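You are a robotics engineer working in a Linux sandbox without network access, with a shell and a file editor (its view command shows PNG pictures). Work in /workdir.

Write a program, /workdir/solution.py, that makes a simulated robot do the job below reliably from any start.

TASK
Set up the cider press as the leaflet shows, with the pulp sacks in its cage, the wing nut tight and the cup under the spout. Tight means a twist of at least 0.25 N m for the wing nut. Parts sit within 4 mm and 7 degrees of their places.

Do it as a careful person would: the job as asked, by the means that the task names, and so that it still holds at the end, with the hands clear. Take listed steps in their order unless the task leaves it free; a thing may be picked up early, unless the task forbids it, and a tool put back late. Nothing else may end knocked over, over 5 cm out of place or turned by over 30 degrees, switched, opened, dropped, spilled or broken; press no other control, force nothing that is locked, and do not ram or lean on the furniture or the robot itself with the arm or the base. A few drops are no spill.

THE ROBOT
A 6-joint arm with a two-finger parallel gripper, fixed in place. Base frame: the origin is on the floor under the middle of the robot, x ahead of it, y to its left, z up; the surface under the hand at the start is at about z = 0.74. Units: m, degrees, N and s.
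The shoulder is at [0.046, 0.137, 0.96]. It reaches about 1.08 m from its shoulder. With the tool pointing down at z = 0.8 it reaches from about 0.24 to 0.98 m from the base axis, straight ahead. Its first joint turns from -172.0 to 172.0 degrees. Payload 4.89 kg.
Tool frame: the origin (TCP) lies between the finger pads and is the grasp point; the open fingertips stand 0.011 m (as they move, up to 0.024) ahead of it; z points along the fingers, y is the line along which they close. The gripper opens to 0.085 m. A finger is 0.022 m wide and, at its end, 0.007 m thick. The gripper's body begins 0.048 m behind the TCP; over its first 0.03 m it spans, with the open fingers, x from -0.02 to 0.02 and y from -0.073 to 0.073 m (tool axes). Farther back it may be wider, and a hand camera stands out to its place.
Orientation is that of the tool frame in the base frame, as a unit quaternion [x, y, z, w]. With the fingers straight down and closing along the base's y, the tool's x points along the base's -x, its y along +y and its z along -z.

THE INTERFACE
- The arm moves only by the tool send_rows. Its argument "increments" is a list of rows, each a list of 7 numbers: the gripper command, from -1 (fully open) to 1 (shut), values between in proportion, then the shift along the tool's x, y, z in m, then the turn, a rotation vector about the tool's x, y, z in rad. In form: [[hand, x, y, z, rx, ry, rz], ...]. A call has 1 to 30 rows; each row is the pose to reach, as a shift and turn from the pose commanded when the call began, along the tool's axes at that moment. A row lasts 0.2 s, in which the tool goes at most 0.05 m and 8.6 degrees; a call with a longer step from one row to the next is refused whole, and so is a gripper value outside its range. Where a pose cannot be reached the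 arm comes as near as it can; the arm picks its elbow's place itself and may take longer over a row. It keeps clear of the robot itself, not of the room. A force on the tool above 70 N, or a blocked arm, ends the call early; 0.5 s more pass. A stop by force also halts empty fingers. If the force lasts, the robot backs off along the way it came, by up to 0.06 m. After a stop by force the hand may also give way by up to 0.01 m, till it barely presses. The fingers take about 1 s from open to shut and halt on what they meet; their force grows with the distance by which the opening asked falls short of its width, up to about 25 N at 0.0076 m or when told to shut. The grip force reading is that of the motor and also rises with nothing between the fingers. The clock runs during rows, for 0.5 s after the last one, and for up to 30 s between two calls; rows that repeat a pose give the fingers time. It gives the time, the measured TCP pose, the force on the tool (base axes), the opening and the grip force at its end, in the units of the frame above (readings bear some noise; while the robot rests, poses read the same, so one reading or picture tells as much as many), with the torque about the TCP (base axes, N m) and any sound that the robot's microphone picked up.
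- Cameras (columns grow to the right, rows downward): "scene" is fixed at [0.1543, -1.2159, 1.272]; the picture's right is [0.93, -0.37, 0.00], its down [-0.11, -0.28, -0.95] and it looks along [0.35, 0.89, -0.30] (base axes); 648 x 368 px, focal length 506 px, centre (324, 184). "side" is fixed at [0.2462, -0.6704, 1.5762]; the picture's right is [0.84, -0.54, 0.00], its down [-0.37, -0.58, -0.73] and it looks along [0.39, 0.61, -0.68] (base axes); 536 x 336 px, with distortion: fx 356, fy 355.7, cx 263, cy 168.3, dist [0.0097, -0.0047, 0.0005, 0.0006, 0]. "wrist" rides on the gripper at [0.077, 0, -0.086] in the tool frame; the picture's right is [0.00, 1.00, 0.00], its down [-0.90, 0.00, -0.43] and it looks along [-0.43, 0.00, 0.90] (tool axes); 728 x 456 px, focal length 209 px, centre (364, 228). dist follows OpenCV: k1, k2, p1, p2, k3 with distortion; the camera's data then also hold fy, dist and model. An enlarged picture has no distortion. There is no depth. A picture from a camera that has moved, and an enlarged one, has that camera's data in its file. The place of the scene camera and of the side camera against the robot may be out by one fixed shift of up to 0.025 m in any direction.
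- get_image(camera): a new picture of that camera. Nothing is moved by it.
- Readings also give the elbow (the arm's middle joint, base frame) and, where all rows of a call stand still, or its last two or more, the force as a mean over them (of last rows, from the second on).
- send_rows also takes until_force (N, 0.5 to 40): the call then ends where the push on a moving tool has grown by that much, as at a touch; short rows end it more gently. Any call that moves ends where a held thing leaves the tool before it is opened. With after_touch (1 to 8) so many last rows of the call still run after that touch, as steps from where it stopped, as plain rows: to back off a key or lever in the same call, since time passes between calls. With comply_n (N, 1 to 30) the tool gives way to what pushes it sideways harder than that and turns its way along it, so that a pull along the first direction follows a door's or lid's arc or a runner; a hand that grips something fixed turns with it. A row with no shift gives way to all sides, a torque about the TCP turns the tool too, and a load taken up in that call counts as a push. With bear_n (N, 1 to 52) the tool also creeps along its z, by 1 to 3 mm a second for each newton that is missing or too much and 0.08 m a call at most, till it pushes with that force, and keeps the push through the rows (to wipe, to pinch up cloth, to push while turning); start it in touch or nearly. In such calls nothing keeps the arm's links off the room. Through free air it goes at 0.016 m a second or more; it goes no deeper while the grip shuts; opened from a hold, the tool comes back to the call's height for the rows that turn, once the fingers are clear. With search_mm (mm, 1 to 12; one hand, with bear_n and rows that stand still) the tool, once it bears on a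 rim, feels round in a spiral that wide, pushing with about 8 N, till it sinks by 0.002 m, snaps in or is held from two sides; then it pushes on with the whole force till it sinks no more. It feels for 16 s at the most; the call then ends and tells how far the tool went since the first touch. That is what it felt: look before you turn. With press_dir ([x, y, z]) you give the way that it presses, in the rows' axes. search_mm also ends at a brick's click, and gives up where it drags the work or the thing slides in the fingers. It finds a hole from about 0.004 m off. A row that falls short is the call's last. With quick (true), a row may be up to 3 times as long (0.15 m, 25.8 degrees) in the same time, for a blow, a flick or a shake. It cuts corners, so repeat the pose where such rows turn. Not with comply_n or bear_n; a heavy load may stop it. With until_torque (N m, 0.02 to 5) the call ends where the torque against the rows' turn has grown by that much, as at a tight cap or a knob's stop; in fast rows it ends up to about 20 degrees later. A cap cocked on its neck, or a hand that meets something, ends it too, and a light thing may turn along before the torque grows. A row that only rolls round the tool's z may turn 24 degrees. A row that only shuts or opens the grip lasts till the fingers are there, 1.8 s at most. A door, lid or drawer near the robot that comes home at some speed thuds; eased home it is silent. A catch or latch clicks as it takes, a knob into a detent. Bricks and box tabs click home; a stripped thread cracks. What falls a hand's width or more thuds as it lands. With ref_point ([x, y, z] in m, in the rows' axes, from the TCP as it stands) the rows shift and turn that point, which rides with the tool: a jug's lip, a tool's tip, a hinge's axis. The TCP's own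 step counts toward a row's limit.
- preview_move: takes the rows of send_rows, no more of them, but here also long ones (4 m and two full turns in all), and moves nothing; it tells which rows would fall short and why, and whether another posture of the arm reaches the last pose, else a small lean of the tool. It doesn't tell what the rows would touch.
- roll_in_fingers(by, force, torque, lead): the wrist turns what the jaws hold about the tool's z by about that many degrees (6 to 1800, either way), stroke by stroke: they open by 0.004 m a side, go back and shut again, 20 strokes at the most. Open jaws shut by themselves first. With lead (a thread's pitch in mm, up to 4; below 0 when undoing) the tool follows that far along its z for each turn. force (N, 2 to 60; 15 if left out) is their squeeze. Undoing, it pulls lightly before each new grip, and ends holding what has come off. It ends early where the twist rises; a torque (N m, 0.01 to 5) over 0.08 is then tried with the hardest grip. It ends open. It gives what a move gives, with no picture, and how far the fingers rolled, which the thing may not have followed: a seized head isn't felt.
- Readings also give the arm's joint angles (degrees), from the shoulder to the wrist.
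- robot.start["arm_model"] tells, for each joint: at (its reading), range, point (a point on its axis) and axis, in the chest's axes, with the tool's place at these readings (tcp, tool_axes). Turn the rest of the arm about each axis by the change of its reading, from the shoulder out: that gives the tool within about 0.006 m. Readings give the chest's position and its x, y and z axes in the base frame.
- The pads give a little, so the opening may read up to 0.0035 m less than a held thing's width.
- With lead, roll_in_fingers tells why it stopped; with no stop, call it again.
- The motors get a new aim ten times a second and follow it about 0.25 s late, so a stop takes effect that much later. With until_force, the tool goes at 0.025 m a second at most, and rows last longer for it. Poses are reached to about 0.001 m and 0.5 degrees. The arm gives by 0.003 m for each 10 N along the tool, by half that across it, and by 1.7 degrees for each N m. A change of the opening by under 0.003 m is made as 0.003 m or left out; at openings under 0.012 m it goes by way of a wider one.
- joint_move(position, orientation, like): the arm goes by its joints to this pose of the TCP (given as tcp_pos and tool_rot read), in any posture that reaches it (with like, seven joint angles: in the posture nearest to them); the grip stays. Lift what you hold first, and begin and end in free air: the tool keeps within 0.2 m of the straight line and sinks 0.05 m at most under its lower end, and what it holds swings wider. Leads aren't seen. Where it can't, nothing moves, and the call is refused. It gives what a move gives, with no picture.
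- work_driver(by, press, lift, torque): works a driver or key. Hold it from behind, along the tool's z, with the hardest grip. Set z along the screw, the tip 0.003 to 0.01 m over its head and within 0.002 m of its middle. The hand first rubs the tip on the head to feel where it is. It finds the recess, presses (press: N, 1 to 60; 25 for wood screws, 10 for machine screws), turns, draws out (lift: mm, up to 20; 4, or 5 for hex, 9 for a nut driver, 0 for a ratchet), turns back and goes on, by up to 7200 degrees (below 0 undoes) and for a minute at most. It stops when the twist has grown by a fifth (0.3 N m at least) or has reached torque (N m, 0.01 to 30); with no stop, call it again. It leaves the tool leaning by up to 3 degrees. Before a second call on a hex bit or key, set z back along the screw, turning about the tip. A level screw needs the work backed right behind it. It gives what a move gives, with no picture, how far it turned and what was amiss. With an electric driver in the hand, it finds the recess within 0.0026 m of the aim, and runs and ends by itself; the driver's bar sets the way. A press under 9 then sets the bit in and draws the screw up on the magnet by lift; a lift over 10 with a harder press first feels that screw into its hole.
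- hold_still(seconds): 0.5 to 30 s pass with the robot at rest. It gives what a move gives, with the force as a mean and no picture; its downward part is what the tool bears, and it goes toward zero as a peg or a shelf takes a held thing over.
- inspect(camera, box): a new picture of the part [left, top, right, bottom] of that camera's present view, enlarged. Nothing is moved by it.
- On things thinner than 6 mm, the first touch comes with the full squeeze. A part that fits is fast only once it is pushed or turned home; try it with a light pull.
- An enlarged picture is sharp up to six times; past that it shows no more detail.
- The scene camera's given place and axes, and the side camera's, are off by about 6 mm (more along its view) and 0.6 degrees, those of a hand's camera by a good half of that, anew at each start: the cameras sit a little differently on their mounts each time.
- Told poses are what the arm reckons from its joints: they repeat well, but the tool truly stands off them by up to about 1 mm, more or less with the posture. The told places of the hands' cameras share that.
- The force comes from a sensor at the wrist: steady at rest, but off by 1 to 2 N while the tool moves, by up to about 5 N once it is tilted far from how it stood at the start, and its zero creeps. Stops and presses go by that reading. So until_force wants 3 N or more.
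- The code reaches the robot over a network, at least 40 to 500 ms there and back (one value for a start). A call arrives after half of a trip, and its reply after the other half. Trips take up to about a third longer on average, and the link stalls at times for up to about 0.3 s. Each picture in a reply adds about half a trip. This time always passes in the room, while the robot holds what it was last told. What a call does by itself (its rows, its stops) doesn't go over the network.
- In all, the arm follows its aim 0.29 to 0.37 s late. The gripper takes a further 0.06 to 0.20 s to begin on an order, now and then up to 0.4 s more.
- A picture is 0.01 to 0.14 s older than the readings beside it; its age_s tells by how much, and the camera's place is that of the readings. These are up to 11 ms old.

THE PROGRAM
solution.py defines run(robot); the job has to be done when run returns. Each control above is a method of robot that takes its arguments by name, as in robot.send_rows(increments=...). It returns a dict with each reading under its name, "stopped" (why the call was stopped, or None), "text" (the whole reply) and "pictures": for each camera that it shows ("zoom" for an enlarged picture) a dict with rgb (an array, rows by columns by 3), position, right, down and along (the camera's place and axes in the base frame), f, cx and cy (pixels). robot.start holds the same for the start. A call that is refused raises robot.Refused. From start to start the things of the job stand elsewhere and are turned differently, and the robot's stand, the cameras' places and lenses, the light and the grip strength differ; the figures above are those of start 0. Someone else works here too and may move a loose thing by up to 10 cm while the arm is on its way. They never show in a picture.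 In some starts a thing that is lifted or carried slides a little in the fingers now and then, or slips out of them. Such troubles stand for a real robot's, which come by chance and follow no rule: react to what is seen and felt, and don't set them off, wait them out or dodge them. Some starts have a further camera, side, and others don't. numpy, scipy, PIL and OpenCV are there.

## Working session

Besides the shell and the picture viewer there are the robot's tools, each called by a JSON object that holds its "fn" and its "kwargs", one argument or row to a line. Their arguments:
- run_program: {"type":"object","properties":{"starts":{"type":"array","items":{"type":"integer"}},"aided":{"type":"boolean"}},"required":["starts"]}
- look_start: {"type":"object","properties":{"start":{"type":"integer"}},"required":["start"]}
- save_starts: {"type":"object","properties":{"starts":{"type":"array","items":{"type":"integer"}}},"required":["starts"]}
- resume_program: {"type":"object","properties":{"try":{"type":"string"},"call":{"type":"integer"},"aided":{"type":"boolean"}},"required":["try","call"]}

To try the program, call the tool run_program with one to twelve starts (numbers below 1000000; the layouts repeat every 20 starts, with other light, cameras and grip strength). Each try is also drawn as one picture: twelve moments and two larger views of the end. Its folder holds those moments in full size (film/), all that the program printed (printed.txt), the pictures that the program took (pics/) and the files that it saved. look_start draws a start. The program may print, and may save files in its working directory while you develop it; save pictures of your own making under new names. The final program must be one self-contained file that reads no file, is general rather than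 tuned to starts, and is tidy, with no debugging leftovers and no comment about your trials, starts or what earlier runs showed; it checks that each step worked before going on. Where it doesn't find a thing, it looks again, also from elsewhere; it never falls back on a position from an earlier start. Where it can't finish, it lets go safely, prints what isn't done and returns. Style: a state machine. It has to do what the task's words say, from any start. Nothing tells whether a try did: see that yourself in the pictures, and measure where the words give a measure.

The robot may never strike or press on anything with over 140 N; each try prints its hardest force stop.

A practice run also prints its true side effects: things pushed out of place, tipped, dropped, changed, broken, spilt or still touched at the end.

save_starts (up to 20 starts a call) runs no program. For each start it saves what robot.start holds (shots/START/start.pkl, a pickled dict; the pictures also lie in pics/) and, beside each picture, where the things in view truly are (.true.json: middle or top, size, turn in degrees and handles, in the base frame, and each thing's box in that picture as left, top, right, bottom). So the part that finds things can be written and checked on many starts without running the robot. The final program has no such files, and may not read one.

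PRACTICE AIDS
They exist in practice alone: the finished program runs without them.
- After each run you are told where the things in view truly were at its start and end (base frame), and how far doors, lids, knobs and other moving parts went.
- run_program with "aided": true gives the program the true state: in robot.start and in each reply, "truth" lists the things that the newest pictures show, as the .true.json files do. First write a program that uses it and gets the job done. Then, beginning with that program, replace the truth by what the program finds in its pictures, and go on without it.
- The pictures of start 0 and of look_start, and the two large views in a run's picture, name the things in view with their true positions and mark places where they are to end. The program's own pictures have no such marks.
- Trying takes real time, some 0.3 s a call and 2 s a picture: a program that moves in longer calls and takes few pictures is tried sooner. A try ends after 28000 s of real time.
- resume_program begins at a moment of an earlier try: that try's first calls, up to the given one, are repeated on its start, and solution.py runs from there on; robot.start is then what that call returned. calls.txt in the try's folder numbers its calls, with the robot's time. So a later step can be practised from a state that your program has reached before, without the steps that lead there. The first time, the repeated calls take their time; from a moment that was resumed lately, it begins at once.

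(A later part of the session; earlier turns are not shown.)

```bash
cd /workdir && cat src/a_head.py src/b_solid.py src/c_hand.py src/c_models.py
```

```text
"""Sets up the cider press in the leaflet's order.

Every part has a small solid model. The hand camera finds the parts by matching the models' edges, a planner
chooses a grasp that is free and within reach both where the part lies and where it belongs, and a state machine
takes each part through find, grasp, carry, set down and check.
"""
import functools
import itertools

import cv2
import numpy as np
from scipy.linalg import block_diag
from scipy.ndimage import maximum_filter
from scipy.spatial import ConvexHull
from scipy.spatial.transform import Rotation

MM = 0.001
X, Y, Z = np.eye(3)


# ---------------------------------------------------------------------------------------------------------------
# Poses: 4 x 4 matrices, in metres
# ---------------------------------------------------------------------------------------------------------------

def pose(position=(0, 0, 0), rotation=None):
    matrix = np.eye(4)
    matrix[:3, 3] = position
    if rotation is not None:
        matrix[:3, :3] = rotation
    return matrix


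def turn(axis, degrees):
    return pose(rotation=Rotation.from_rotvec(np.radians(degrees) * unit(axis)).as_matrix())


def shift(x=0.0, y=0.0, z=0.0):
    return pose((x, y, z))


def inverse(matrix):
    return pose(-matrix[:3, :3].T @ matrix[:3, 3], matrix[:3, :3].T)


def apply(matrix, points):
    return np.asarray(points) @ matrix[:3, :3].T + matrix[:3, 3]


def unit(vector):
    vector = np.asarray(vector, float)
    return vector / np.maximum(np.linalg.norm(vector, axis=-1, keepdims=True), 1e-12)


def rotation_vector(matrix):
    return Rotation.from_matrix(matrix[:3, :3]).as_rotvec()


def twisted(matrix, twist, about):
    """The pose shifted by twist[:3] and turned by twist[3:] about a point, all in the outer frame."""
    rotation = Rotation.from_rotvec(twist[3:]).as_matrix()
    return pose(about + twist[:3] - rotation @ about, rotation) @ matrix


def twist_between(a, b):
    return np.r_[b[:3, 3] - a[:3, 3], rotation_vector(b @ inverse(a))]


def angle_between(a, b):
    return np.degrees(np.arccos(np.clip(unit(a) @ unit(b), -1, 1)))


def tilt_of(matrix):
    return angle_between(matrix[:3, 2], Z)


def yaw_of(matrix):
    return np.degrees(np.arctan2(matrix[1, 0] - matrix[0, 1], matrix[0, 0] + matrix[1, 1]))


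def wrapped(degrees, period=360):
    return (degrees + period / 2) % period - period / 2


def gap_between(a, b):
    """Distance and angle from one pose to another."""
    return np.linalg.norm(a[:3, 3] - b[:3, 3]), np.degrees(np.linalg.norm(rotation_vector(inverse(a) @ b)))


# ---------------------------------------------------------------------------------------------------------------
# Solid models: unions of convex pieces, given in millimetres
# ---------------------------------------------------------------------------------------------------------------

def box(x, y, z):
    return np.array(list(itertools.product(x, y, z)), float)


def arc(radius, z, start=0, end=360, count=25, centre=(0, 0)):
    angles = np.radians(np.linspace(start, end, count))
    return np.c_[centre[0] + radius * np.cos(angles), centre[1] + radius * np.sin(angles), np.full(count, z)]


def lathe(*profile, count=24, centre=(0, 0)):
    """Corners of a round piece from its (radius, height) pairs."""
    return np.vstack([arc(radius, z, count=count + 1, centre=centre)[:-1] for radius, z in profile])


def rod(start, end, radius):
    axis = unit(np.subtract(end, start))
    across = unit(np.cross(axis, np.eye(3)[np.argmin(abs(axis))]))
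    ring = arc(radius, 0, count=17)[:-1] @ np.array([across, np.cross(axis, across), axis])
    return np.vstack([ring + start, ring + end])


class Body:
    """Convex pieces, as the planes that bound them."""

    def __init__(self, planes):
        self.planes = np.vstack(planes)
        self.starts = np.cumsum([0] + [len(piece) for piece in planes[:-1]])

    def distance(self, points):
        """A lower bound of each point's distance from the body, negative inside."""
        heights = self.planes[:, :3] @ points.T + self.planes[:, 3:]
        return np.maximum.reduceat(heights, self.starts).min(0)

    def hides(self, points, eye, grow=-0.4 * MM):
        """Which points have the body between them and the eye."""
        at_points = self.planes[:, :3] @ points.T + (self.planes[:, 3:] - grow)
        slope = (self.planes[:, :3] @ eye + self.planes[:, 3] - grow)[:, None] - at_points
        crossing = -at_points / np.where(abs(slope) < 1e-12, 1e-12, slope)
        enter = np.maximum.reduceat(np.where(slope < 0, crossing, 0), self.starts)
        leave = np.minimum.reduceat(np.where(slope >= 0, crossing, 1), self.starts)
        return (enter < leave).any(0)


def bounding_planes(corners):
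    return np.unique(ConvexHull(corners).equations.round(7), axis=0)


class Shape(Body):
    """A body with points along its edges, for the camera to match, and points on its faces, with their paint.

    pieces: (corners, paint); a piece without paint is only an obstacle and shows no edges.
    marks: (polyline, normal) for edges that the pieces lack, such as the rim of a bore.
    cut: tells which points lie in a hollow of the pieces.
    """

    def __init__(self, pieces, marks=(), cut=None, pitch=2.5):
        super().__init__([bounding_planes(corners * MM) for corners, _ in pieces])
        edges, faces, paints = [], [], []
        for corners, paint in pieces:
            hull = ConvexHull(corners)
            spots = self._face_points(hull, 1.6 * pitch)
            faces.append(spots)
            paints += [paint or ''] * len(spots)
            if paint:
                edges += self._hull_edges(hull, pitch)
        edges, faces = np.vstack(edges or [np.zeros((0, 13))]), np.vstack(faces)
        exposed = self.distance((edges[:, :3] + 0.3 * unit(edges[:, 6:9] + edges[:, 9:12])) * MM) > 0
        outside = self.distance((faces[:, :3] + 0.3 * faces[:, 3:]) * MM) > 0
        if cut:
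            exposed &= ~cut(edges[:, :3])
            outside &= ~cut(faces[:, :3])
        lines = [self._along(a, b, normal, normal, True, pitch)
                 for line, normal in marks for a, b in zip(line, line[1:])]
        edges = np.vstack([edges[exposed]] + lines)
        self.points, self.tangents = edges[:, :3] * MM, edges[:, 3:6]
        self.sides, self.sharp = (edges[:, 6:9], edges[:, 9:12]), edges[:, 12] > 0
        self.skin, self.skin_normals = faces[outside, :3] * MM, faces[outside, 3:]
        self.paints = np.array(paints)[outside]
        corners = np.vstack([corners for corners, _ in pieces]) * MM
        self.vertices, self.corners = corners, corners[ConvexHull(corners).vertices]
        self.bounds = np.array([corners.min(0), corners.max(0)])
        self.middle = self.bounds.mean(0)
        self.radius = np.linalg.norm(corners - self.middle, axis=1).max()
        self.cloud = np.vstack([self.skin, corners])

    @staticmethod
    def _along(a, b, normal, other_normal, sharp, pitch):
        count = max(1, round(np.linalg.norm(b - a) / pitch))
        points = a + np.outer((np.arange(count) + 0.5) / count, b - a)
        return np.c_[points, np.tile(np.r_[unit(b - a), normal, other_normal, sharp], (count, 1))]

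    def _hull_edges(self, hull, pitch):
        normals = hull.equations[:, :3]
        for face, corner in itertools.product(range(len(normals)), range(3)):
            neighbour = hull.neighbors[face, corner]
            bend = normals[face] @ normals[neighbour]
            if neighbour > face and bend < 0.99995:
                a, b = hull.points[np.delete(hull.simplices[face], corner)]
                yield self._along(a, b, normals[face], normals[neighbour], bend < 0.8, pitch)

    @staticmethod
    def _face_points(hull, pitch):
        triangles = hull.points[hull.simplices]
        areas = np.linalg.norm(np.cross(triangles[:, 1] - triangles[:, 0], triangles[:, 2] - triangles[:, 0]), axis=1)
        count = max(8, int(hull.area / pitch ** 2))
        index = np.arange(count) + 0.5
        which = np.searchsorted(np.cumsum(areas) / areas.sum(), index / count)
        a, b = np.sqrt(index * 0.7548777 % 1), index * 0.5698403 % 1
        weights = np.c_[1 - a, a * (1 - b), a * b]
        return np.c_[np.einsum('nk,nkd->nd', weights, triangles[which]), hull.equations[which, :3]]

    def outline(self, eye):
        """Indices of the edge points that show from an eye given in the shape's own frame."""
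        sight = unit(eye - self.points)
        first, second = (np.sum(side * sight, 1) for side in self.sides)
        index = np.flatnonzero(np.where(self.sharp, np.maximum(first, second) > 0.05, first * second < 0))
        return index[~self.hides(self.points[index], eye)]


HANDS = {}


def fingertip_reach(opening):
    """How far the fingertips stand ahead of the TCP: the fingers swing forward as they close."""
    return (np.sqrt(57.5 ** 2 - (opening / MM / 2 - 5.7) ** 2) - 33.2) * MM


def hand_shape(opening, with_camera=True):
    """The gripper in the tool frame."""
    gap = round(max(opening, 0) / MM)
    key = gap, with_camera
    if key not in HANDS:
        y, tip = gap / 2, fingertip_reach(gap * MM) / MM
        swing = 1 - gap / 85
        elbow_y, elbow_z = 73 - 10 * swing ** 2, -92 + 26 * swing
        camera = [[x, side, z] for x, z in ((98, -107), (87, -85), (66, -96), (77, -117)) for side in (-12, 12)]
        pieces = [np.vstack([box((-18, 18), (-22, 22), (-49,)), box((-18, 18), (-42, 42), (-80, -104))]),
                  lathe((38, -103), (38, -200), count=12), box((-57, -33), (-13, 13), (-83, -120))]
        if with_camera:
            pieces += [np.array(camera), np.vstack([box((70,), (-6, 6), (-105, -114)), box((36,), (-6, 6), (-119, -128))])]
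        for side in (1, -1):
            finger = [box((-11, 11), (y, y + 7), (tip, tip - 37.5)),
                      box((-8, 8), (y + 7, y + 13), (tip - 6, tip - 38)),
                      np.vstack([box((-14, 14), (y + 2, y + 14), (tip - 38,)),
                                 box((-14, 14), (y + 2, y + 30), (tip - 45, tip - 52))]),
                      np.vstack([box((-19.5, 19.5), (y + 2, y + 13), (tip - 45,)), box((-19.5, 19.5), (6, 20), (-80,))]),
                      np.vstack([box((-11, 11), (y + 19, y + 30), (tip - 50,)),
                                 box((-11, 11), (elbow_y - 14, elbow_y), (elbow_z + 3, elbow_z - 6))])]
            pieces += [piece * (1, side, 1) for piece in finger]
        HANDS[key] = Shape([(piece, None) for piece in pieces], pitch=4)
    return HANDS[key]


def band(radius, z, start=0, end=360, count=25):
    """A mark that runs round an upright wall."""
    line = arc(radius, z, start, end, count)
    return [(line[i:i + 2], unit((line[i] + line[i + 1]) * (1, 1, 0))) for i in range(count - 1)]


def bore(radius, top, bottom=0, centre=(0, 0)):
    return [(arc(radius, top, centre=centre), Z), (arc(radius, bottom, centre=centre), -Z)]


def stand_shape():
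    """Origin on the table under the spindle, x away from the spout."""
    pieces = [(box((-162.5, 97.5), (-99.7, 99.7), (0, 15.3)), 'wood'),
              (lathe((87.7, 86), (87.7, 91.7), count=48), 'red'),
              (lathe((5.8, 91.7), (5.8, 242.5), (4, 247)), 'steel'),
              (rod((-86, 0, 89), (-114, 0, 84), 4.5), None), (rod((-112, 0, 86), (-114, 0, 72), 4.5), None)]
    for start in np.arange(0, 360, 22.5):
        wall = [arc(87.7, z, start, start + 22.5, 4) for z in (91.7, 109.8)]
        pieces.append((np.vstack(wall + [arc(84.6, z, start, start + 22.5, 2) for z in (91.7, 109.8)]), None))
    for angle in (0, 120, -120):
        pieces.append((apply(turn(Z, angle), rod((80, 0, 15), (62, 0, 86), 7)), None))
    marks = [(arc(87.7, 109.8, count=49), Z), (arc(84.1, 109.8, count=49), Z),
             (arc(28.5, 15.4, count=37, centre=(-129.4, 0)), Z), (arc(4, 91.8, count=13, centre=(-79.1, 0)), Z)]
    return Shape(pieces, marks, cut=lambda p: (abs(p[:, 2] - 91.7) < 0.1) & (np.hypot(p[:, 0], p[:, 1]) > 84))


def wheel_shape(radius, thickness, hub, height, paint, grooves=0):
    marks = bore(6.7, height) + [(arc(hub + 0.1, thickness + 0.1), Z)]
    for index in range(grooves):
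        marks.append((apply(turn(Z, 360 * index / grooves), [(19, 0, thickness), (61, 0, thickness)]), Z))
    return Shape([(lathe((radius, 0), (radius, thickness), count=48), paint),
                  (lathe((hub, thickness), (hub, height)), paint)], marks, cut=within(6.7))


def within(radius):
    return lambda points: np.hypot(points[:, 0], points[:, 1]) < radius


def cage_shape(eye_top):
    """Origin on the cage's axis; the slats stand on the +x side."""
    slat = box((66, 73.6), (-8, 8), (0, 100))
    pieces = [(apply(turn(Z, angle), slat), 'brown') for angle in range(-80, 81, 20)]
    marks = [mark for z in (25, 37, 78.7, 90.3) for mark in band(75.5, z, -82, 82, 41)]
    for y in (-86.8, 86.8):
        pieces.append((lathe((7.7, eye_top - 10.3), (7.7, eye_top), centre=(0, y), count=20), 'red'))
        marks += bore(3.8, eye_top, eye_top - 10.3, centre=(0, y))
    return Shape(pieces, marks, cut=lambda p: np.hypot(p[:, 0], abs(p[:, 1]) - 86.8) < 3.8, pitch=3)


def sack_shape():
    section = np.vstack([arc(59.5, 0, -73, 73, 13, centre=(1.2, 0)), [(15.7, 49, 0), (15.7, -49, 0)]])
    core = np.array([37, 0, 0])
    layers = [(0.865, 0), (0.99, 11), (1, 35), (0.99, 59), (0.865, 70)]
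    return Shape([(np.vstack([(section - core) * scale + core + (0, 0, z) for scale, z in layers]), 'sack')])


def plank_shape():
    marks = [(arc(13.1, 14.2, -86, 86, 13), Z), (arc(13.1, 0, -86, 86, 13), -Z)]
    return Shape([(np.vstack([arc(63.4, z, -88.7, 88.7) for z in (0, 14.2)]), 'wood'),
                  (box((28.6, 55.8), (-6.8, 6.8), (14.2, 30)), 'wood')], marks, cut=within(13.1))


def nut_shape():
    wing = [(x, y, z) for x in (-2.9, 2.9) for y, z in ((14, 4.7), (40.6, 13.6), (40.6, 28), (38, 31.5), (25.5, 31.5),
                                                        (14, 21.6))]
    return Shape([(lathe((15.8, 0), (15.8, 22)), 'brass'), (np.array(wing), 'brass'),
                  (np.array(wing) * (1, -1, 1), 'brass')], bore(6.5, 22), cut=within(6.5))


SHAPES = {
    'stand': stand_shape(),
    'disc': wheel_shape(64.4, 7.8, 13.8, 23.8, 'wood', grooves=12),
    'sleeve': Shape([(lathe((10.9, 0), (10.9, 84)), 'steel')], bore(6.6, 84), cut=within(6.6), pitch=2),
    'low half': cage_shape(36),
    'high half': cage_shape(90),
    'pin': Shape([(lathe((2.9, 0), (2.9, 68.5), count=16), 'steel'),
                  (lathe((6.7, 68.5), (6.7, 91.4), count=20), 'black')], pitch=1.5),
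    'sack': sack_shape(),
    'plank': plank_shape(),
    'block': Shape([(box((-44.7, 44.7), (-12.8, 12.8), (0, 25.8)), 'brown')]),
    'plate': wheel_shape(41.8, 6.7, 15.6, 21.8, 'red'),
    'nut': nut_shape(),
    'cup': Shape([(lathe((22.1, 0), (25.4, 47.5)), 'cream')],
                 [(arc(22.1, 47.5), Z)] + band(25, 38) + band(25.4, 44), cut=lambda p: within(22)(p) & (p[:, 2] > 1)),
    'holder': Shape([(lathe((9.9, 0), (9.9, 36)), 'steel')], bore(4.3, 36), cut=within(4.3), pitch=2),
    'peg': Shape([(lathe((5.5, 0), (5.5, 22)), 'steel')], pitch=2),
    'mat': Shape([(box((-160, 160), (-160, 160), (0, 11)), 'mat')], pitch=5),
    'table': Shape([(box((-900, 900), (-900, 900), (-50, 0)), None)], pitch=200),
    'leaflet': Shape([(np.vstack([box((175, 450), (-210, 280), (0,)), box((335, 450), (-210, 280), (300,))]), None)],
                     pitch=50),
    'cloth': Shape([(np.vstack([box((165, 400), (-280, 30), (0,)), box((205, 400), (-280, 30), (90,))]), None)],
                   pitch=50),
}
```

```bash
cd /workdir && cat src/d_vision.py src/e_arm.py
```

```text
# ---------------------------------------------------------------------------------------------------------------
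# Matching models to pictures
# ---------------------------------------------------------------------------------------------------------------

CAMERA_MOUNT = pose((0.077, 0, -0.0865)) @ turn(Y, -25.5) @ turn(Z, 90)
SIZE_DOUBT = 0.012


class View:
    """A picture of the hand camera, with the tool's pose and the fingers' opening at that moment."""

    def __init__(self, picture, opening, mount=CAMERA_MOUNT):
        axes = np.column_stack([picture['right'], picture['down'], picture['along']])
        told = pose(picture['position'], Rotation.from_matrix(axes).as_matrix())
        self.tool = told @ inverse(CAMERA_MOUNT)
        self.mount, self.opening = mount, opening
        self.focal, self.centre = picture['f'], np.array([picture['cx'], picture['cy']]) - 0.5
        self.rgb = picture['rgb']
        self.size = np.array(self.rgb.shape[1::-1])
        self._blurred = {}

    @property
    def camera(self):
        return self.tool @ self.mount

    def project(self, points):
        """Pixels and depths of points."""
        local = apply(inverse(self.camera), points)
        depth = np.maximum(local[..., 2], 1e-3)
        return self.centre + self.focal * local[..., :2] / depth[..., None], depth

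    def contains(self, pixels, border=3):
        return np.all((pixels >= border) & (pixels < self.size - border), axis=-1)

    def blurred(self, sigma):
        """The picture on a scale that evens out the contrast of light and dark parts."""
        level = max(0, round(2 * np.log2(max(sigma, 0.1) / 0.8)))
        if level not in self._blurred:
            image = np.log(self.rgb.astype(np.float32) + 30)
            self._blurred[level] = cv2.GaussianBlur(image, (0, 0), 0.8 * 2 ** (level / 2))
        return self._blurred[level]

    def sample(self, pixels, sigma):
        pixels = pixels.astype(np.float32)
        return cv2.remap(self.blurred(sigma), pixels[..., 0], pixels[..., 1], cv2.INTER_LINEAR,
                         borderMode=cv2.BORDER_REPLICATE)

    def unhidden(self, points, others):
        """Which points lie in the picture with neither the hand nor another body in front of them."""
        seen = self.contains(self.project(points)[0])
        eye = self.camera[:3, 3]
        blockers = [(shape, place, 0.0) for shape, place in others]
        blockers.append((hand_shape(self.opening, with_camera=False), self.tool, 1.5 * MM))
        for shape, place, grow in blockers:
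            index = np.flatnonzero(seen)
            rays = unit(points[index] - eye)
            index = index[np.linalg.norm(np.cross(rays, apply(place, shape.middle) - eye), axis=1) < shape.radius]
            if len(index):
                back = inverse(place)
                seen[index] = ~shape.hides(apply(back, points[index]), apply(back, eye), grow - 0.4 * MM)
        return seen


class EdgeSearch:
    """The edges that one picture shows across a model's outline, up to a reach on either side."""

    STEPS = 10

    def __init__(self, view, shape, place, reach, others=(), most=400):
        index = shape.outline(apply(inverse(place), view.camera[:3, 3]))
        index = index[np.linspace(0, len(index) - 1, min(most, len(index))).astype(int)]
        self.expected = len(index)
        index = index[view.unhidden(apply(place, shape.points[index]), others)]
        points = apply(place, shape.points[index])
        pixels, depth = view.project(points)
        along = view.project(points + MM * shape.tangents[index] @ place[:3, :3].T)[0] - pixels
        usable = np.linalg.norm(along, axis=1) > 0.25 * MM * view.focal / depth
        self.view, self.index, self.points = view, index[usable], shape.points[index[usable]]
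        self.pixels, along = pixels[usable], unit(along[usable])
        self.normals = along @ np.array([[0, 1], [-1, 0]])
        self.scale = depth[usable] / view.focal
        if not len(self.index):
            self.offsets, self.strength = np.zeros((2, 0, 2 * self.STEPS + 1))
            return
        step = max(0.7, reach / np.median(self.scale) / self.STEPS)
        grid = step * np.arange(-self.STEPS - 2, self.STEPS + 3)
        line = self.pixels[:, None] + grid[:, None] * self.normals[:, None]
        left, middle, right = (view.sample(line + side * max(step, 1.5) * along[:, None], 0.6 * step)
                               for side in (-1, 0, 1))
        colours = (left + middle + right) / 3
        across = np.linalg.norm(colours[:, 2:] - colours[:, :-2], axis=2)
        lengthwise = np.linalg.norm(right - left, axis=2)[:, 2:-2] * min(1, step / 1.5)
        before, slope, after = across[:, :-2], across[:, 1:-1], across[:, 2:]
        peak = (slope >= before) & (slope > after)
        contrast = np.maximum(slope - 1.5 * lengthwise - 0.01, 0)
        self.strength = peak * contrast ** 2 / (contrast ** 2 + 0.08 ** 2)
        between = 0.5 * (after - before) / np.maximum(2 * slope - before - after, 1e-6)
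        self.offsets = (grid[2:-2] + step * peak * between) * self.scale[:, None]

    def match(self, place, sigma):
        """For each point: where it is, how far off its edge lies, how sure that is, and which way closes the gap."""
        view = self.view
        points = apply(place, self.points)
        pixels, _ = view.project(points)
        moved = np.sum((pixels - self.pixels) * self.normals, 1) * self.scale
        misses = self.offsets - moved[:, None]
        votes = self.strength * np.exp(-0.5 * (misses / sigma) ** 2)
        total = votes.sum(1)
        lean = np.sum((pixels - view.centre) * self.normals, 1) / view.focal
        directions = np.c_[self.normals, -lean] @ view.camera[:3, :3].T
        return points, (votes * misses).sum(1) / (total + 1e-9), total / (total + 0.25), directions

    def support(self, place, sigma):
        """For each point, how clearly an edge lies on it, from 0 to 1."""
        moved = np.sum((self.view.project(apply(place, self.points))[0] - self.pixels) * self.normals, 1) * self.scale
        return (self.strength * np.exp(-0.5 * ((self.offsets - moved[:, None]) / sigma) ** 2)).max(1)


def solve_step(blocks, prior, offset):
    """One least-squares step from (Jacobian, misses, weights) blocks and a prior that lies at an offset."""
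    normal, right = prior.copy(), prior @ offset
    for jacobian, misses, weights in blocks:
        normal += jacobian.T @ (weights[:, None] * jacobian)
        right += jacobian.T @ (weights * misses)
    return np.linalg.solve(normal, right)


def stiffness(shifts, turns, axes=np.eye(3)):
    """The prior for a pose that may be off by so many millimetres and degrees along and about the axes."""
    frame = np.kron(np.eye(2), axes)
    return frame @ np.diag(np.r_[np.multiply(shifts, MM), np.radians(turns)] ** -2.0) @ frame.T


def lever(points, about, directions):
    return np.c_[directions, np.cross(points - about, directions)]


def fit(views, shape, place, others=(), reaches=(6, 3, 1.5), prior=stiffness((20, 20, 8), (8, 8, 30)), most=300):
    """Moves a model from a guess onto its edges in the pictures. Gives its pose and the share of edges that show."""
    guess, prior = place, block_diag(prior, SIZE_DOUBT ** -2)
    for reach in np.multiply(reaches, MM):
        searches = [EdgeSearch(view, shape, place, reach, others, most) for view in views]
        for sigma in reach / np.array([2, 2, 2.5, 3, 3.5, 4]):
            middle, blocks = apply(place, shape.middle), []
            for search in searches:
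                points, misses, weights, directions = search.match(place, sigma)
                growth = np.sum(directions * (points - middle), 1)
                blocks.append((np.c_[lever(points, middle, directions), growth], 1.4 * misses,
                               weights * 40 / max(search.expected, 40) / sigma ** 2))
            offset = np.r_[apply(guess, shape.middle) - middle, rotation_vector(guess @ inverse(place)), 0]
            place = twisted(place, solve_step(blocks, prior, offset)[:6], middle)
    support = np.concatenate([search.support(place, sigma + 0.3 * MM) for search in searches])
    return place, support.sum() / max(len(support), 0.2 * sum(search.expected for search in searches), 1)


def calibrate(views, trusts, shape, place):
    """Fits a level model and the camera's seat on the hand together. The views get the new seat."""
    mount, moved = CAMERA_MOUNT, np.zeros(12)
    for view in views:
        view.mount = mount
    prior = np.zeros((12, 12))
    prior[:6, :6], prior[6:, 6:] = stiffness((50, 50, 10), (0.05, 0.05, 20)), stiffness((5, 5, 5), (0.6, 0.6, 0.6))
    for reach in np.array([16, 10, 6, 3, 1.5, 1.2]) * MM:
        searches = [EdgeSearch(view, shape, place, reach, most=900) for view in views]
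        for sigma in reach / np.array([2, 2, 2, 2.5, 2.5, 3, 3.5, 4]):
            blocks = []
            for search, trust in zip(searches, trusts):
                points, misses, weights, directions = search.match(place, sigma)
                camera = search.view.camera
                seat = -lever(points, camera[:3, 3], directions) @ np.kron(np.eye(2), camera[:3, :3])
                blocks.append((np.c_[lever(points, place[:3, 3], directions), seat], 1.4 * misses,
                               weights * trust / sigma ** 2))
            step = solve_step(blocks, prior, -moved)
            moved += step
            place, mount = twisted(place, step[:6], place[:3, 3]), mount @ twisted(pose(), step[6:], np.zeros(3))
            for view in views:
                view.mount = mount
    return place, mount, np.mean(np.concatenate([search.support(place, 0.7 * MM) for search in searches]))


# ---------------------------------------------------------------------------------------------------------------
# The arm
# ---------------------------------------------------------------------------------------------------------------

WIDEST = 0.085
TOOL_DOWN = turn(Y, 180)


class Kinematics:
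    """Joint angles and link positions of the arm, in the posture that it starts in."""

    def __init__(self, start):
        model = start['arm_model']
        joints = [0, 1, 3, 4, 5, 6]
        points, axes = np.array(model['point'])[joints], np.array(model['axis'])[joints]
        self.base = np.array(start['chest position']) + points[0]
        self.upper, self.fore = (np.linalg.norm(np.cross(points[i + 1] - points[i], axes[1])) for i in (1, 2))
        self.link = np.linalg.norm(np.cross(points[4] - points[5], axes[5]))
        self.hand = np.linalg.norm(np.cross(model['tcp'] - points[4], axes[4]))
        self.offsets = (points[1:5] - points[0]) @ axes[1]
        self.limits = np.array(model['range'])[joints] + (5, -5)
        self.limits[2, 0], self.limits[4] = 16, (22, 158)

    def _frames(self, position, direction):
        """The wrist's centre, the direction of the arm's plane, its normal, and the last link before the wrist."""
        wrist = position - self.hand * direction - self.base
        sine = np.clip(self.offsets[3] / max(np.hypot(*wrist[:2]), 1e-6), -1, 1)
        heading = np.arctan2(wrist[1], wrist[0]) - np.arcsin(sine)
        normal = np.array([-np.sin(heading), np.cos(heading), 0])
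        return wrist, heading, normal, unit(np.cross(direction, normal))

    def solve(self, tool):
        """The six joint angles at a pose of the tool, or None where it is out of reach."""
        wrist, heading, normal, link = self._frames(tool[:3, 3], tool[:3, 2])
        outward = np.cross(normal, Z)
        out, up = (wrist - self.link * link) @ outward, (wrist - self.link * link)[2]
        cosine = (out ** 2 + up ** 2 - self.upper ** 2 - self.fore ** 2) / (2 * self.upper * self.fore)
        if abs(cosine) >= 1:
            return None
        elbow = np.arccos(cosine)
        shoulder = np.arctan2(out, up) - np.arctan2(self.fore * np.sin(elbow), self.upper + self.fore * cosine)
        angles = np.degrees([heading, shoulder, elbow, shoulder + elbow + np.arctan2(link[2], link @ outward),
                             np.arccos(np.clip(tool[:3, 2] @ normal, -1, 1)),
                             np.arctan2(link @ tool[:3, 1], -link @ tool[:3, 0])])
        return angles if np.all((angles > self.limits[:, 0]) & (angles < self.limits[:, 1])) else None

    def roll(self, tool):
        link = self._frames(tool[:3, 3], tool[:3, 2])[3]
        return np.degrees(np.arctan2(link @ tool[:3, 1], -link @ tool[:3, 0]))

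    def rolled(self, position, direction, roll):
        """The tool's pose with its last joint at the given angle."""
        link = self._frames(position, direction)[3]
        return pose(position, np.column_stack([-link, np.cross(link, direction), direction])) @ turn(Z, roll)

    def spheres(self, tool, angles):
        """Centres of balls of 55 mm radius that cover the forearm and the wrist."""
        wrist, _, normal, link = self._frames(tool[:3, 3], tool[:3, 2])
        lean = np.radians(angles[1])
        elbow = self.upper * (np.cross(normal, Z) * np.sin(lean) + Z * np.cos(lean)) + self.offsets[1] * normal
        bend = wrist - self.link * link
        end = bend + (self.offsets[2] - self.offsets[3]) * normal
        return self.base + np.vstack([np.linspace(elbow, end, 12), np.linspace(end - 0.02 * normal, bend, 4),
                                      np.linspace(bend - 0.02 * link, wrist + 0.02 * link, 5),
                                      [wrist - 0.02 * tool[:3, 2], wrist + 0.03 * tool[:3, 2]]])

    def between(self, start, end, step=0.04, angle=7.0):
        """Poses along a straight line, with the last joint turning the way that its range allows."""
        rolls = self.roll(start), self.roll(end)
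        swing = angle_between(start[:3, 2], end[:3, 2])
        count = int(max(gap_between(start, end)[0] / step, (swing + abs(rolls[1] - rolls[0])) / angle))
        return [self.rolled(start[:3, 3] + share * (end[:3, 3] - start[:3, 3]),
                            unit(start[:3, 2] + share * (end[:3, 2] - start[:3, 2])),
                            rolls[0] + share * (rolls[1] - rolls[0]))
                for share in np.linspace(0, 1, count + 2)[1:]]


def straight(start, end, step=0.04, angle=7.0):
    """Poses along the shortest way from one pose to another."""
    distance, swing = gap_between(start, end)
    count = int(max(distance / step, swing / angle)) + 1
    return [twisted(start, twist_between(start, end) * (index + 1) / count, start[:3, 3]) for index in range(count)]


class Arm:
    """Sends poses of the tool as rows. It keeps the latest readings and the pose last commanded, its aim."""

    def __init__(self, robot):
        self.robot = robot
        self.kinematics = Kinematics(robot.start)
        self.asked_opening = WIDEST
        self.mount = CAMERA_MOUNT
        self.read(robot.start)

    def read(self, reply, aim=None):
        self.tool = pose(reply['tcp_pos'], Rotation.from_quat(reply['tool_rot']).as_matrix())
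        self.opening, self.force = reply['finger_gap'], np.array(reply['force'])
        self.torque = np.array(reply['wrist_torque'])
        if aim is None or reply['stopped'] or max(np.divide(gap_between(aim, self.tool), (3 * MM, 1.5))) > 1:
            self.aim = self.tool
        else:
            self.aim = twisted(aim, 0.3 * twist_between(aim, self.tool), aim[:3, 3])
        return reply['stopped']

    def rows(self, path):
        command = float(np.clip(1 - 2 * self.asked_opening / WIDEST, -1, 1))
        steps = [inverse(self.aim) @ tool for tool in path]
        return [[command] + np.r_[step[:3, 3], rotation_vector(step)].tolist() for step in steps]

    def send(self, path, **options):
        return self.read(self.robot.send_rows(increments=self.rows(path), **options), path[-1])

    def follow(self, path, **options):
        """Runs through the poses and tells why the arm stopped early, if it did."""
        while path:
            path = [tool for a, b in zip([self.aim] + path, path) for tool in straight(a, b, 0.048, 8.3)]
            count = next((index for index, tool in enumerate(path) if gap_between(self.aim, tool)[1] > 165), 30)
            count = min(count, 30)
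            if stopped := self.send(path[:count], **options):
                return stopped
            path = path[count:]
        return None

    def set_opening(self, opening):
        self.asked_opening = opening
        self.send([self.aim])

    def wait(self, seconds=0.5):
        self.read(self.robot.hold_still(seconds=seconds), self.aim)

    def picture(self, points=None):
        """A picture of the hand camera, enlarged round the points."""
        whole = self.robot.start['pictures']['wrist']
        size = np.array(whole['rgb'].shape[1::-1])
        if points is not None:
            local = apply(inverse(self.tool @ self.mount), points)
            pixels = whole['f'] * local[:, :2] / np.maximum(local[:, 2:], 0.01) + (whole['cx'], whole['cy'])
            pixels = np.clip(pixels, 0, size)
            span = size * max(np.max(np.ptp(pixels, axis=0) / size), 1 / 6)
            if span[0] < 0.9 * size[0]:
                corner = np.clip((pixels.min(0) + pixels.max(0) - span) / 2, 0, size - span)
                reply = self.robot.inspect(camera='wrist', box=np.r_[corner, corner + span].round().tolist())
                return View(reply['pictures']['zoom'], self.opening, self.mount)
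        return View(self.robot.get_image(camera='wrist')['pictures']['wrist'], self.opening, self.mount)


def viewpoints(target, distance, lean, bearing, yaw):
    """Poses of the tool, best first, for looking at a target along a line that leans toward a bearing."""
    sight = turn(Z, bearing) @ turn(Y, -lean) @ turn(Z, yaw - bearing) @ TOOL_DOWN
    outward = np.cross(target, Z)
    for scale, (extra, pitch) in itertools.product((1, 0.85, 0.7), ((0, 6), (10, 0), (20, 0))):
        tool = turn(outward, extra) @ sight @ turn(Y, pitch)
        eye = target - scale * distance * sight[:3, 2]
        yield shift(*(eye - tool[:3, :3] @ CAMERA_MOUNT[:3, 3])) @ tool
```

```bash
cd /workdir && cat src/f_world.py src/g_plan.py src/h_steps.py src/z_main.py
```

```text
# ---------------------------------------------------------------------------------------------------------------
# What stands where
# ---------------------------------------------------------------------------------------------------------------

BULKY = ('table', 'mat', 'leaflet', 'cloth')
SPINDLE_TIP = 247 * MM


class Thing:
    def __init__(self, kind, place):
        self.kind, self.shape, self.place = kind, SHAPES[kind], place
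        self.step = None

    @property
    def middle(self):
        return apply(self.place, self.shape.middle)

    @property
    def corners(self):
        return apply(self.place, self.shape.corners)


class World:
    """The stand, the fixtures round it and the parts, each with its latest known pose."""

    def __init__(self, stand):
        self.stand = Thing('stand', stand)
        self.table = stand[2, 3]
        self.things = [self.stand, Thing('table', stand)]

    def of_kind(self, *kinds):
        return [thing for thing in self.things if thing.kind in kinds]

    def bodies(self, *ignored):
        """What may hide a part from the camera."""
        return [(thing.shape, thing.place) for thing in self.things if thing not in ignored and thing.kind not in BULKY]

    def clearance(self, shape, place, ignored=(), far=20 * MM):
        """The distance from a body to the nearest thing, up to a limit."""
        nearest, back, middle = far, inverse(place), apply(place, shape.middle)
        for thing in self.things:
            if thing in ignored or np.linalg.norm(thing.middle - middle) > thing.shape.radius + shape.radius + nearest:
                continue
            if thing.kind in BULKY:
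                distances = thing.shape.distance(apply(inverse(thing.place) @ place, shape.vertices))
            else:
                points = apply(back @ thing.place, thing.shape.cloud)
                near = np.all((points > shape.bounds[0] - nearest) & (points < shape.bounds[1] + nearest), axis=1)
                distances = shape.distance(points[near]) if near.any() else [nearest]
            nearest = min(nearest, np.min(distances))
        return nearest

    def overhung(self, shape, place, ignored=(), margin=0.5 * MM):
        """Whether a body would meet something on its way straight up."""
        back, middle = inverse(place), apply(place, shape.middle)
        floor = apply(place, shape.corners)[:, 2].min()
        for thing in self.things:
            if thing not in ignored and thing.kind not in BULKY:
                points = apply(thing.place, thing.shape.cloud)
                points = points[(points[:, 2] > floor) & (np.hypot(*(points - middle)[:, :2].T) < shape.radius)]
                if len(points) and shape.hides(apply(back, points), apply(back, middle - 100 * Z), margin).any():
                    return True
        return False

    def arm_clearance(self, centres):
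        return min(thing.shape.distance(apply(inverse(thing.place), centres)).min() for thing in self.things
                   if thing.kind in BULKY or np.linalg.norm(centres - thing.middle, axis=1).min()
                   < thing.shape.radius + 0.08) - 55 * MM


# ---------------------------------------------------------------------------------------------------------------
# Choosing grasps and ways
# ---------------------------------------------------------------------------------------------------------------

def round_pinches(width, floor, cost=0.0):
    return [((0, 0, floor), yaw, width, cost) for yaw in range(0, 180, 15)]


def slat_pinches():
    return [(apply(turn(Z, angle), (69.8, 0, 76)), angle, 7.6, (angle / 35) ** 2) for angle in range(-80, 81, 20)]


# Where each part may be pinched, in its own frame: the fingertips' lowest point, the yaw of the line along which
# they close, the width there and a cost.
PINCHES = {
    'disc': round_pinches(27.6, 9.5),
    'sleeve': round_pinches(21.8, 66),
    'low half': slat_pinches(),
    'high half': slat_pinches(),
    'pin': round_pinches(13.4, 73),
    'sack': [((37.6, y, 53), 0, 43.8, 0) for y in (-23, 23)],
    'plank': [((42.2, 0, 16), 90, 13.6, 0)],
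    'block': [((x, 0, 17.5), 90, 25.6, 0) for x in (-20, 20)],
    'plate': round_pinches(31.2, 8.5),
    'nut': [((0, 0, 5), 0, 31.6, 0)],
    'cup': round_pinches(50.5, 26),
}
SPARE_TO_TAKE, SPARE_TO_LEAVE = 14 * MM, 6 * MM


class Grasp:
    """The tool's pose in a part's frame, and the part's width between the pads."""

    def __init__(self, tool, width, cost=0.0):
        self.tool, self.width, self.cost = tool, width, cost

    def opening(self, spare):
        return min(self.width + spare, WIDEST)


@functools.cache
def grasps_of(kind):
    """Each pinch with the hand leaning by various angles, as far as the part itself leaves room."""
    grasps = []
    for (floor, yaw, width, cost), lean, flip in itertools.product(PINCHES[kind], range(-80, 81, 10), (90, -90)):
        rise = 6 * np.cos(np.radians(lean)) + 11 * abs(np.sin(np.radians(lean)))
        tool = (shift(*(np.add(floor, (0, 0, rise)) * MM)) @ turn(Z, yaw + flip) @ turn(Y, lean) @ TOOL_DOWN
                @ shift(z=6 * MM - fingertip_reach(width * MM)))
        points = apply(inverse(tool), SHAPES[kind].cloud)
        if all(hand_shape(opening).distance(points).min() > 0.8 * MM
               for opening in ((width + 4) * MM, min(width * MM + SPARE_TO_TAKE, WIDEST))):
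            grasps.append(Grasp(tool, width * MM, cost))
    return grasps


def lean_of(tool):
    return angle_between(tool[:3, 2], -Z)


class Planner:
    """Judges poses of the hand against the world, and finds free ways between them."""

    OVER_PARTS = 0.135

    def __init__(self, world, kinematics):
        self.world, self.kinematics = world, kinematics

    def raised(self, tool, opening, height, load=None):
        """The pose straight above in which neither the hand nor its load, a (thing, grasp), is lower than a height."""
        lowest = apply(tool, hand_shape(opening).corners)[:, 2].min()
        if load:
            lowest = min(lowest, apply(tool @ inverse(load[1].tool), load[0].shape.corners)[:, 2].min())
        return shift(z=max(0.0, height - lowest)) @ tool

    def safe_height(self, tool):
        """How high the hand and its load have to rise from here before they go across."""
        near_stand = np.hypot(*(tool[:2, 3] - self.world.stand.place[:2, 3])) < 0.11
        return self.world.table + (SPINDLE_TIP + 20 * MM if near_stand else self.OVER_PARTS)

    def reach_cost(self, tool):
        """What a pose costs the arm; without end where it is out of reach or a link comes near something."""
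        angles = self.kinematics.solve(tool)
        if angles is None or self.world.arm_clearance(self.kinematics.spheres(tool, angles)) < 10 * MM:
            return np.inf
        return (20 / angles[2]) ** 4 + (angles[5] / 170) ** 6

    def stop_cost(self, tool, thing, grasp, spare, limit=np.inf, least=1.0 * MM):
        """What it costs to take or leave a part here, coming and going straight from above."""
        cost = (lean_of(tool) / 35) ** 2
        hand = hand_shape(grasp.opening(spare))
        if cost >= limit or lean_of(tool) > 75 or (cost := cost + self.reach_cost(tool)) >= limit:
            return np.inf
        room = min(self.world.clearance(shape, tool, [thing]) for shape in (hand, hand_shape(grasp.width)))
        if room < least or (cost := cost + 12 * MM / room) >= limit or self.world.overhung(hand, tool, [thing]):
            return np.inf
        return cost + self.reach_cost(self.raised(tool, grasp.width, self.safe_height(tool), (thing, grasp)))

    def best_goal(self, thing, grasp, goals, start, limit=np.inf, known=None):
        """The cheapest of the goals for a part that is held with this grasp, and its cost."""
        best, roll, known = None, self.kinematics.roll(start), {} if known is None else known
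        for goal in goals:
            tool = goal @ grasp.tool
            key = (tool.round(4) + 0.0).tobytes()
            if key not in known:
                known[key] = self.stop_cost(tool, thing, grasp, SPARE_TO_LEAVE)
            cost = known[key] + abs(self.kinematics.roll(tool) - roll) / 400
            if cost < limit:
                best, limit = goal, cost
        return best, limit

    def transfers(self, thing, goals, banned=()):
        """The cheapest grasp that is free where the part lies and at one of its goals, with that goal."""
        picks = []
        for grasp in grasps_of(thing.kind):
            tool = thing.place @ grasp.tool
            if grasp not in banned and abs(tool[2, 1]) < 0.45:
                picks.append((grasp.cost + (lean_of(tool) / 35) ** 2
                              + min(lean_of(goal @ grasp.tool) / 35 for goal in goals) ** 2, grasp, tool))
        best, limit, first_bound, known = None, np.inf, 0, {}
        for bound, grasp, tool in sorted(picks, key=lambda pick: pick[0]):
            if bound + 1.2 >= limit or best and bound > first_bound + 1.5:
                break
            cost = grasp.cost + self.stop_cost(tool, thing, grasp, SPARE_TO_TAKE, limit - grasp.cost - 0.6, 2 * MM)
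            if cost < limit:
                goal, rest = self.best_goal(thing, grasp, goals, tool, limit - cost, known)
                if goal is not None:
                    first_bound = first_bound if best else bound
                    best, limit = (grasp, goal), cost + rest
        return best

    def free(self, tool, opening, load, margin=12 * MM):
        ignored = [load[0]] if load else []
        return (self.reach_cost(tool) < np.inf
                and self.world.clearance(hand_shape(opening), tool, ignored, margin) >= margin
                and (not load or self.world.clearance(load[0].shape, tool @ inverse(load[1].tool), ignored, margin)
                     >= margin))

    def crossings(self, start, end, load):
        """Ways across: with a load kept as level as it is, else by the shortest swing of the wrist."""
        if load:
            yaw = yaw_of(end @ inverse(start))
            for angle in (yaw, yaw - np.copysign(360, yaw)):
                upright = pose(end[:3, 3], (turn(Z, -angle) @ end)[:3, :3])
                count = int(max(gap_between(start, upright)[0] / 0.04, (abs(angle) + gap_between(start, upright)[1]) / 7))
                twist = twist_between(start, upright)
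                path = [twisted(start, share * twist, start[:3, 3]) for share in np.linspace(0, 1, count + 2)[1:]]
                path = [twisted(tool, np.r_[0, 0, 0, 0, 0, np.radians(angle) * (index + 1) / len(path)], tool[:3, 3])
                        for index, tool in enumerate(path)]
                if np.all(abs(np.diff([self.kinematics.roll(tool) for tool in [start] + path])) < 90):
                    yield path
        yield self.kinematics.between(start, end)

    def route(self, start, end, opening, load=None):
        """A free way that goes up, across and down, or None."""
        for extra_start, extra_end in sorted(itertools.product((0, 0.05, 0.1, 0.16), repeat=2), key=sum):
            first = self.raised(start, opening, self.safe_height(start) + extra_start, load)
            last = self.raised(end, opening, self.safe_height(end) + extra_end, load)
            if self.reach_cost(first) + self.reach_cost(last) < np.inf:
                for path in self.crossings(first, last, load):
                    if all(self.free(tool, opening, load) for tool in path):
                        return [straight(start, first), path, straight(last, end)]
        return None


# ---------------------------------------------------------------------------------------------------------------
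# The leaflet
# ---------------------------------------------------------------------------------------------------------------

class Step:
    """A part and its seat in the stand's frame. It sits equally well in so many turns about its own axis.

    drop: how far above the seat it is let go, because the fingers do not fit into the cage beside it.
    aside: how far from the seat, along the stand's x, it comes down before it is moved in.
    """

    def __init__(self, name, kind, position, yaw=0, turns=1, drop=0, aside=0):
        self.name, self.kind, self.turns, self.drop, self.aside = name, kind, turns, drop * MM, aside * MM
        self.seat = shift(*np.multiply(position, MM)) @ turn(Z, yaw)

    def seats(self, stand):
        return [stand @ self.seat @ turn(Z, 360 * index / self.turns) for index in range(self.turns)]


def leaflet():
    return [Step('drain disc', 'disc', (0, 0, 90), turns=12),
            Step('spindle sleeve', 'sleeve', (0, 0, 114), turns=12),
            Step('low-eyed cage half', 'low half', (0, 0, 90), aside=3),
            Step('high-eyed cage half', 'high half', (0, 0, 90), 180, aside=-2),
            Step('left cage pin', 'pin', (0, 86.8, 112), turns=12),
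            Step('right cage pin', 'pin', (0, -86.8, 112), turns=12),
            Step('far pulp sack', 'sack', (0, 0, 98), drop=42),
            Step('near pulp sack', 'sack', (0, 0, 98), 180, drop=42),
            Step('far plank', 'plank', (0, 0, 168)),
            Step('near plank', 'plank', (0, 0, 168), 180),
            Step('left block', 'block', (0, 26.4, 182), turns=2),
            Step('right block', 'block', (0, -26.4, 182), turns=2),
            Step('thrust plate', 'plate', (0, 0, 208), turns=12),
            Step('wing nut', 'nut', (0, 0, 230), turns=12),
            Step('cup', 'cup', (-129.4, 0, 15), turns=12, aside=-25)]


# ---------------------------------------------------------------------------------------------------------------
# The job
# ---------------------------------------------------------------------------------------------------------------

class Trouble(Exception):
    """Something that keeps a state from going on."""


class Job:
    """A state machine: each state is a method that returns the next one."""

    def __init__(self, robot):
        self.robot, self.arm = robot, Arm(robot)
        self.steps = leaflet()
        self.world = self.planner = None
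        self.step = self.part = self.grasp = self.goal = self.load = None
        self.views = []

    def run(self):
        state = self.find_stand
        while state:
            state = state()

    # Moving and looking

    def follow(self, path, **options):
        stopped = self.arm.follow(path, **options)
        if stopped or gap_between(self.arm.tool, path[-1])[0] > 8 * MM:
            raise Trouble(f'the arm was stopped: {stopped or "out of reach"}')

    def go(self, tool):
        legs = self.planner.route(self.arm.aim, tool, self.arm.opening, self.load)
        if legs is None:
            raise Trouble('there is no free way')
        for leg in legs:
            if max(np.divide(gap_between(self.arm.tool, leg[-1]), (2 * MM, 1))) > 1:
                self.follow(leg)

    def look(self, points, distance, lean, bearing, yaw=0):
        """A picture of the points from the best free viewpoint of this kind, or None."""
        for tool in viewpoints((points.min(0) + points.max(0)) / 2, distance, lean, bearing, yaw):
            if self.planner.free(tool, self.arm.opening, None, 30 * MM):
                self.go(tool)
                return self.arm.picture(points)
        return None

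    def look_closely(self, points, distance=0.27):
        side = 1 if self.arm.tool[1, 3] < points[:, 1].mean() else -1
        views = [self.look(points, distance, 24, 65 * sign) for sign in (side, -side)]
        return [view for view in views if view]

    def surroundings(self, thing, margin=25 * MM):
        return np.vstack([thing.corners + offset for offset in margin * np.vstack([np.eye(3), -np.eye(3)])])

    def refit(self, thing, views, **options):
        thing.place, support = fit(views, thing.shape, thing.place, self.world.bodies(thing), **options)
        return support

    # States

    def find_stand(self):
        arm = self.arm
        self.follow(arm.kinematics.between(arm.tool, shift(*arm.tool[:2, 3], 1.2) @ TOOL_DOWN))
        self.follow(arm.kinematics.between(arm.tool, shift(0.68, 0.07, 1.22) @ TOOL_DOWN))
        stand = self.spot_stand(arm.picture())
        self.world = World(stand)
        self.planner = Planner(self.world, arm.kinematics)
        points = apply(stand, box((-0.17, 0.11), (-0.11, 0.11), (0, 0.25)))
        views = [self.look(points, 0.35, *angles) for angles in ((35, 80, 90), (38, 0, 0), (30, -70, -90))]
        views = [view for view in views if view]
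        trusts = [0.05] * len(views)
        stand, arm.mount, support = calibrate(views, trusts, SHAPES['stand'], stand)
        for roll in (-135, -45, 45, 135):
            self.go(arm.kinematics.rolled(apply(stand, (0, 0, SPINDLE_TIP + 0.04)), -Z, roll))
            views.append(arm.picture(points))
            trusts.append(0.4)
        stand, arm.mount, support = calibrate(views, trusts, SHAPES['stand'], stand)
        self.world = World(stand)
        self.planner = Planner(self.world, arm.kinematics)
        return self.survey

    def survey(self):
        stand = self.world.stand.place
        for side in (-1, 1):
            middle = stand @ shift(-0.02, 0.29 * side)
            points = apply(middle, box((-0.33, 0.23), (-0.22, 0.22), (0.02,)))
            views = [self.look(points, 0.5, lean, bearing, -90) for lean, bearing in ((18, 80), (25, 0), (18, -80))]
            views = [view for view in views if view]
            mat, _ = fit(views, SHAPES['mat'], middle, reaches=(25, 12, 5, 2),
                         prior=stiffness((30, 30, 0.01), (0.05, 0.05, 5)))
            self.world.things += [Thing('mat', mat), Thing('leaflet' if side < 0 else 'cloth', mat)]
            self.detect_all(views, side)
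        return self.next_step

    def next_step(self):
        done = {thing.step for thing in self.world.things}
        self.step = next((step for step in self.steps if step not in done), None)
        return self.find_part if self.step else None

    def goals(self):
        return [shift(z=self.step.drop) @ seat for seat in self.step.seats(self.world.stand.place)]

    def find_part(self):
        self.part = next(thing for thing in self.world.of_kind(self.step.kind) if thing.step is None)
        self.views = self.look_closely(self.surroundings(self.part))
        self.refit(self.part, self.views)
        return self.take

    def take(self):
        arm, part = self.arm, self.part
        plan = self.planner.transfers(part, self.goals())
        if plan is None:
            raise Trouble('there is no free grasp')
        self.grasp, self.goal = plan
        arm.asked_opening = self.grasp.opening(SPARE_TO_TAKE)
        tool = part.place @ self.grasp.tool
        self.go(shift(z=part.corners[:, 2].max() + 0.045 - tool[2, 3]) @ tool)
        self.refit(part, self.views + [arm.picture(self.surroundings(part))], reaches=(3, 1.5))
        tool = part.place @ self.grasp.tool
        self.follow([shift(z=part.corners[:, 2].max() + 0.03 - tool[2, 3]) @ tool])
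        self.follow(straight(arm.aim, tool, 5 * MM), until_force=6)
        arm.set_opening(0)
        if abs(arm.opening - self.grasp.width) > 6 * MM:
            raise Trouble('the fingers did not close on the part')
        self.load = part, self.grasp
        self.follow(straight(arm.aim, shift(z=0.04) @ arm.aim, 10 * MM))
        return self.carry

    def measure_hold(self):
        """Finds how the part really sits in the fingers."""
        part = self.part
        part.place = self.arm.tool @ inverse(self.grasp.tool)
        view = self.arm.picture(self.surroundings(part, 10 * MM))
        tool = view.tool
        expected = tool @ inverse(self.grasp.tool)
        part.place, support = fit([view], part.shape, expected, reaches=(8, 4, 2, 1),
                                  prior=stiffness((10, 0.7, 10), (2, 10, 4), tool[:3, :3]))
        if np.linalg.norm(part.middle - apply(expected, part.shape.middle)) < 4 * MM:
            part.place, support = fit([view], part.shape, expected, reaches=(4, 2, 1),
                                      prior=stiffness((0.8, 0.5, 0.8), (2, 1.5, 3), tool[:3, :3]))
        self.grasp = Grasp(inverse(part.place) @ tool, self.grasp.width)
        self.load = part, self.grasp
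        return support

    def entry(self):
        """The part's pose over its goal where it is still well clear of everything."""
        place = shift(*self.step.aside * self.world.stand.place[:3, 0]) @ self.goal
        height = 0.2
        while height > 0.012 and self.world.clearance(self.part.shape, shift(z=height - 0.004) @ place,
                                                      [self.part]) > 7 * MM:
            height -= 0.004
        return shift(z=height) @ place

    def carry(self):
        self.go(self.entry() @ self.grasp.tool)
        self.measure_hold()
        return self.set_down

    def set_down(self):
        arm, step = self.arm, self.step
        self.follow([self.entry() @ self.grasp.tool])
        tool = self.goal @ self.grasp.tool
        aside = shift(*step.aside * self.world.stand.place[:3, 0])
        self.follow(straight(arm.aim, shift(z=3 * MM) @ aside @ tool, 5 * MM), until_force=5)
        if step.aside:
            self.follow(straight(arm.aim, shift(z=3 * MM) @ tool, 4 * MM), until_force=5)
        if not step.drop:
            arm.follow(straight(arm.aim, shift(z=-2.5 * MM) @ tool, 0.8 * MM), until_force=3)
        arm.set_opening(self.grasp.opening(SPARE_TO_LEAVE))
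        self.part.place, self.load = shift(z=-step.drop) @ self.goal, None
        self.follow(straight(arm.aim, shift(z=0.03) @ arm.aim, 10 * MM))
        return self.check

    def check(self):
        self.arm.asked_opening = WIDEST
        self.views = self.look_closely(self.surroundings(self.part))
        self.refit(self.part, self.views, reaches=(4, 2, 1))
        self.part.step = self.step
        return self.next_step


def run(robot):
    Job(robot).run()
```

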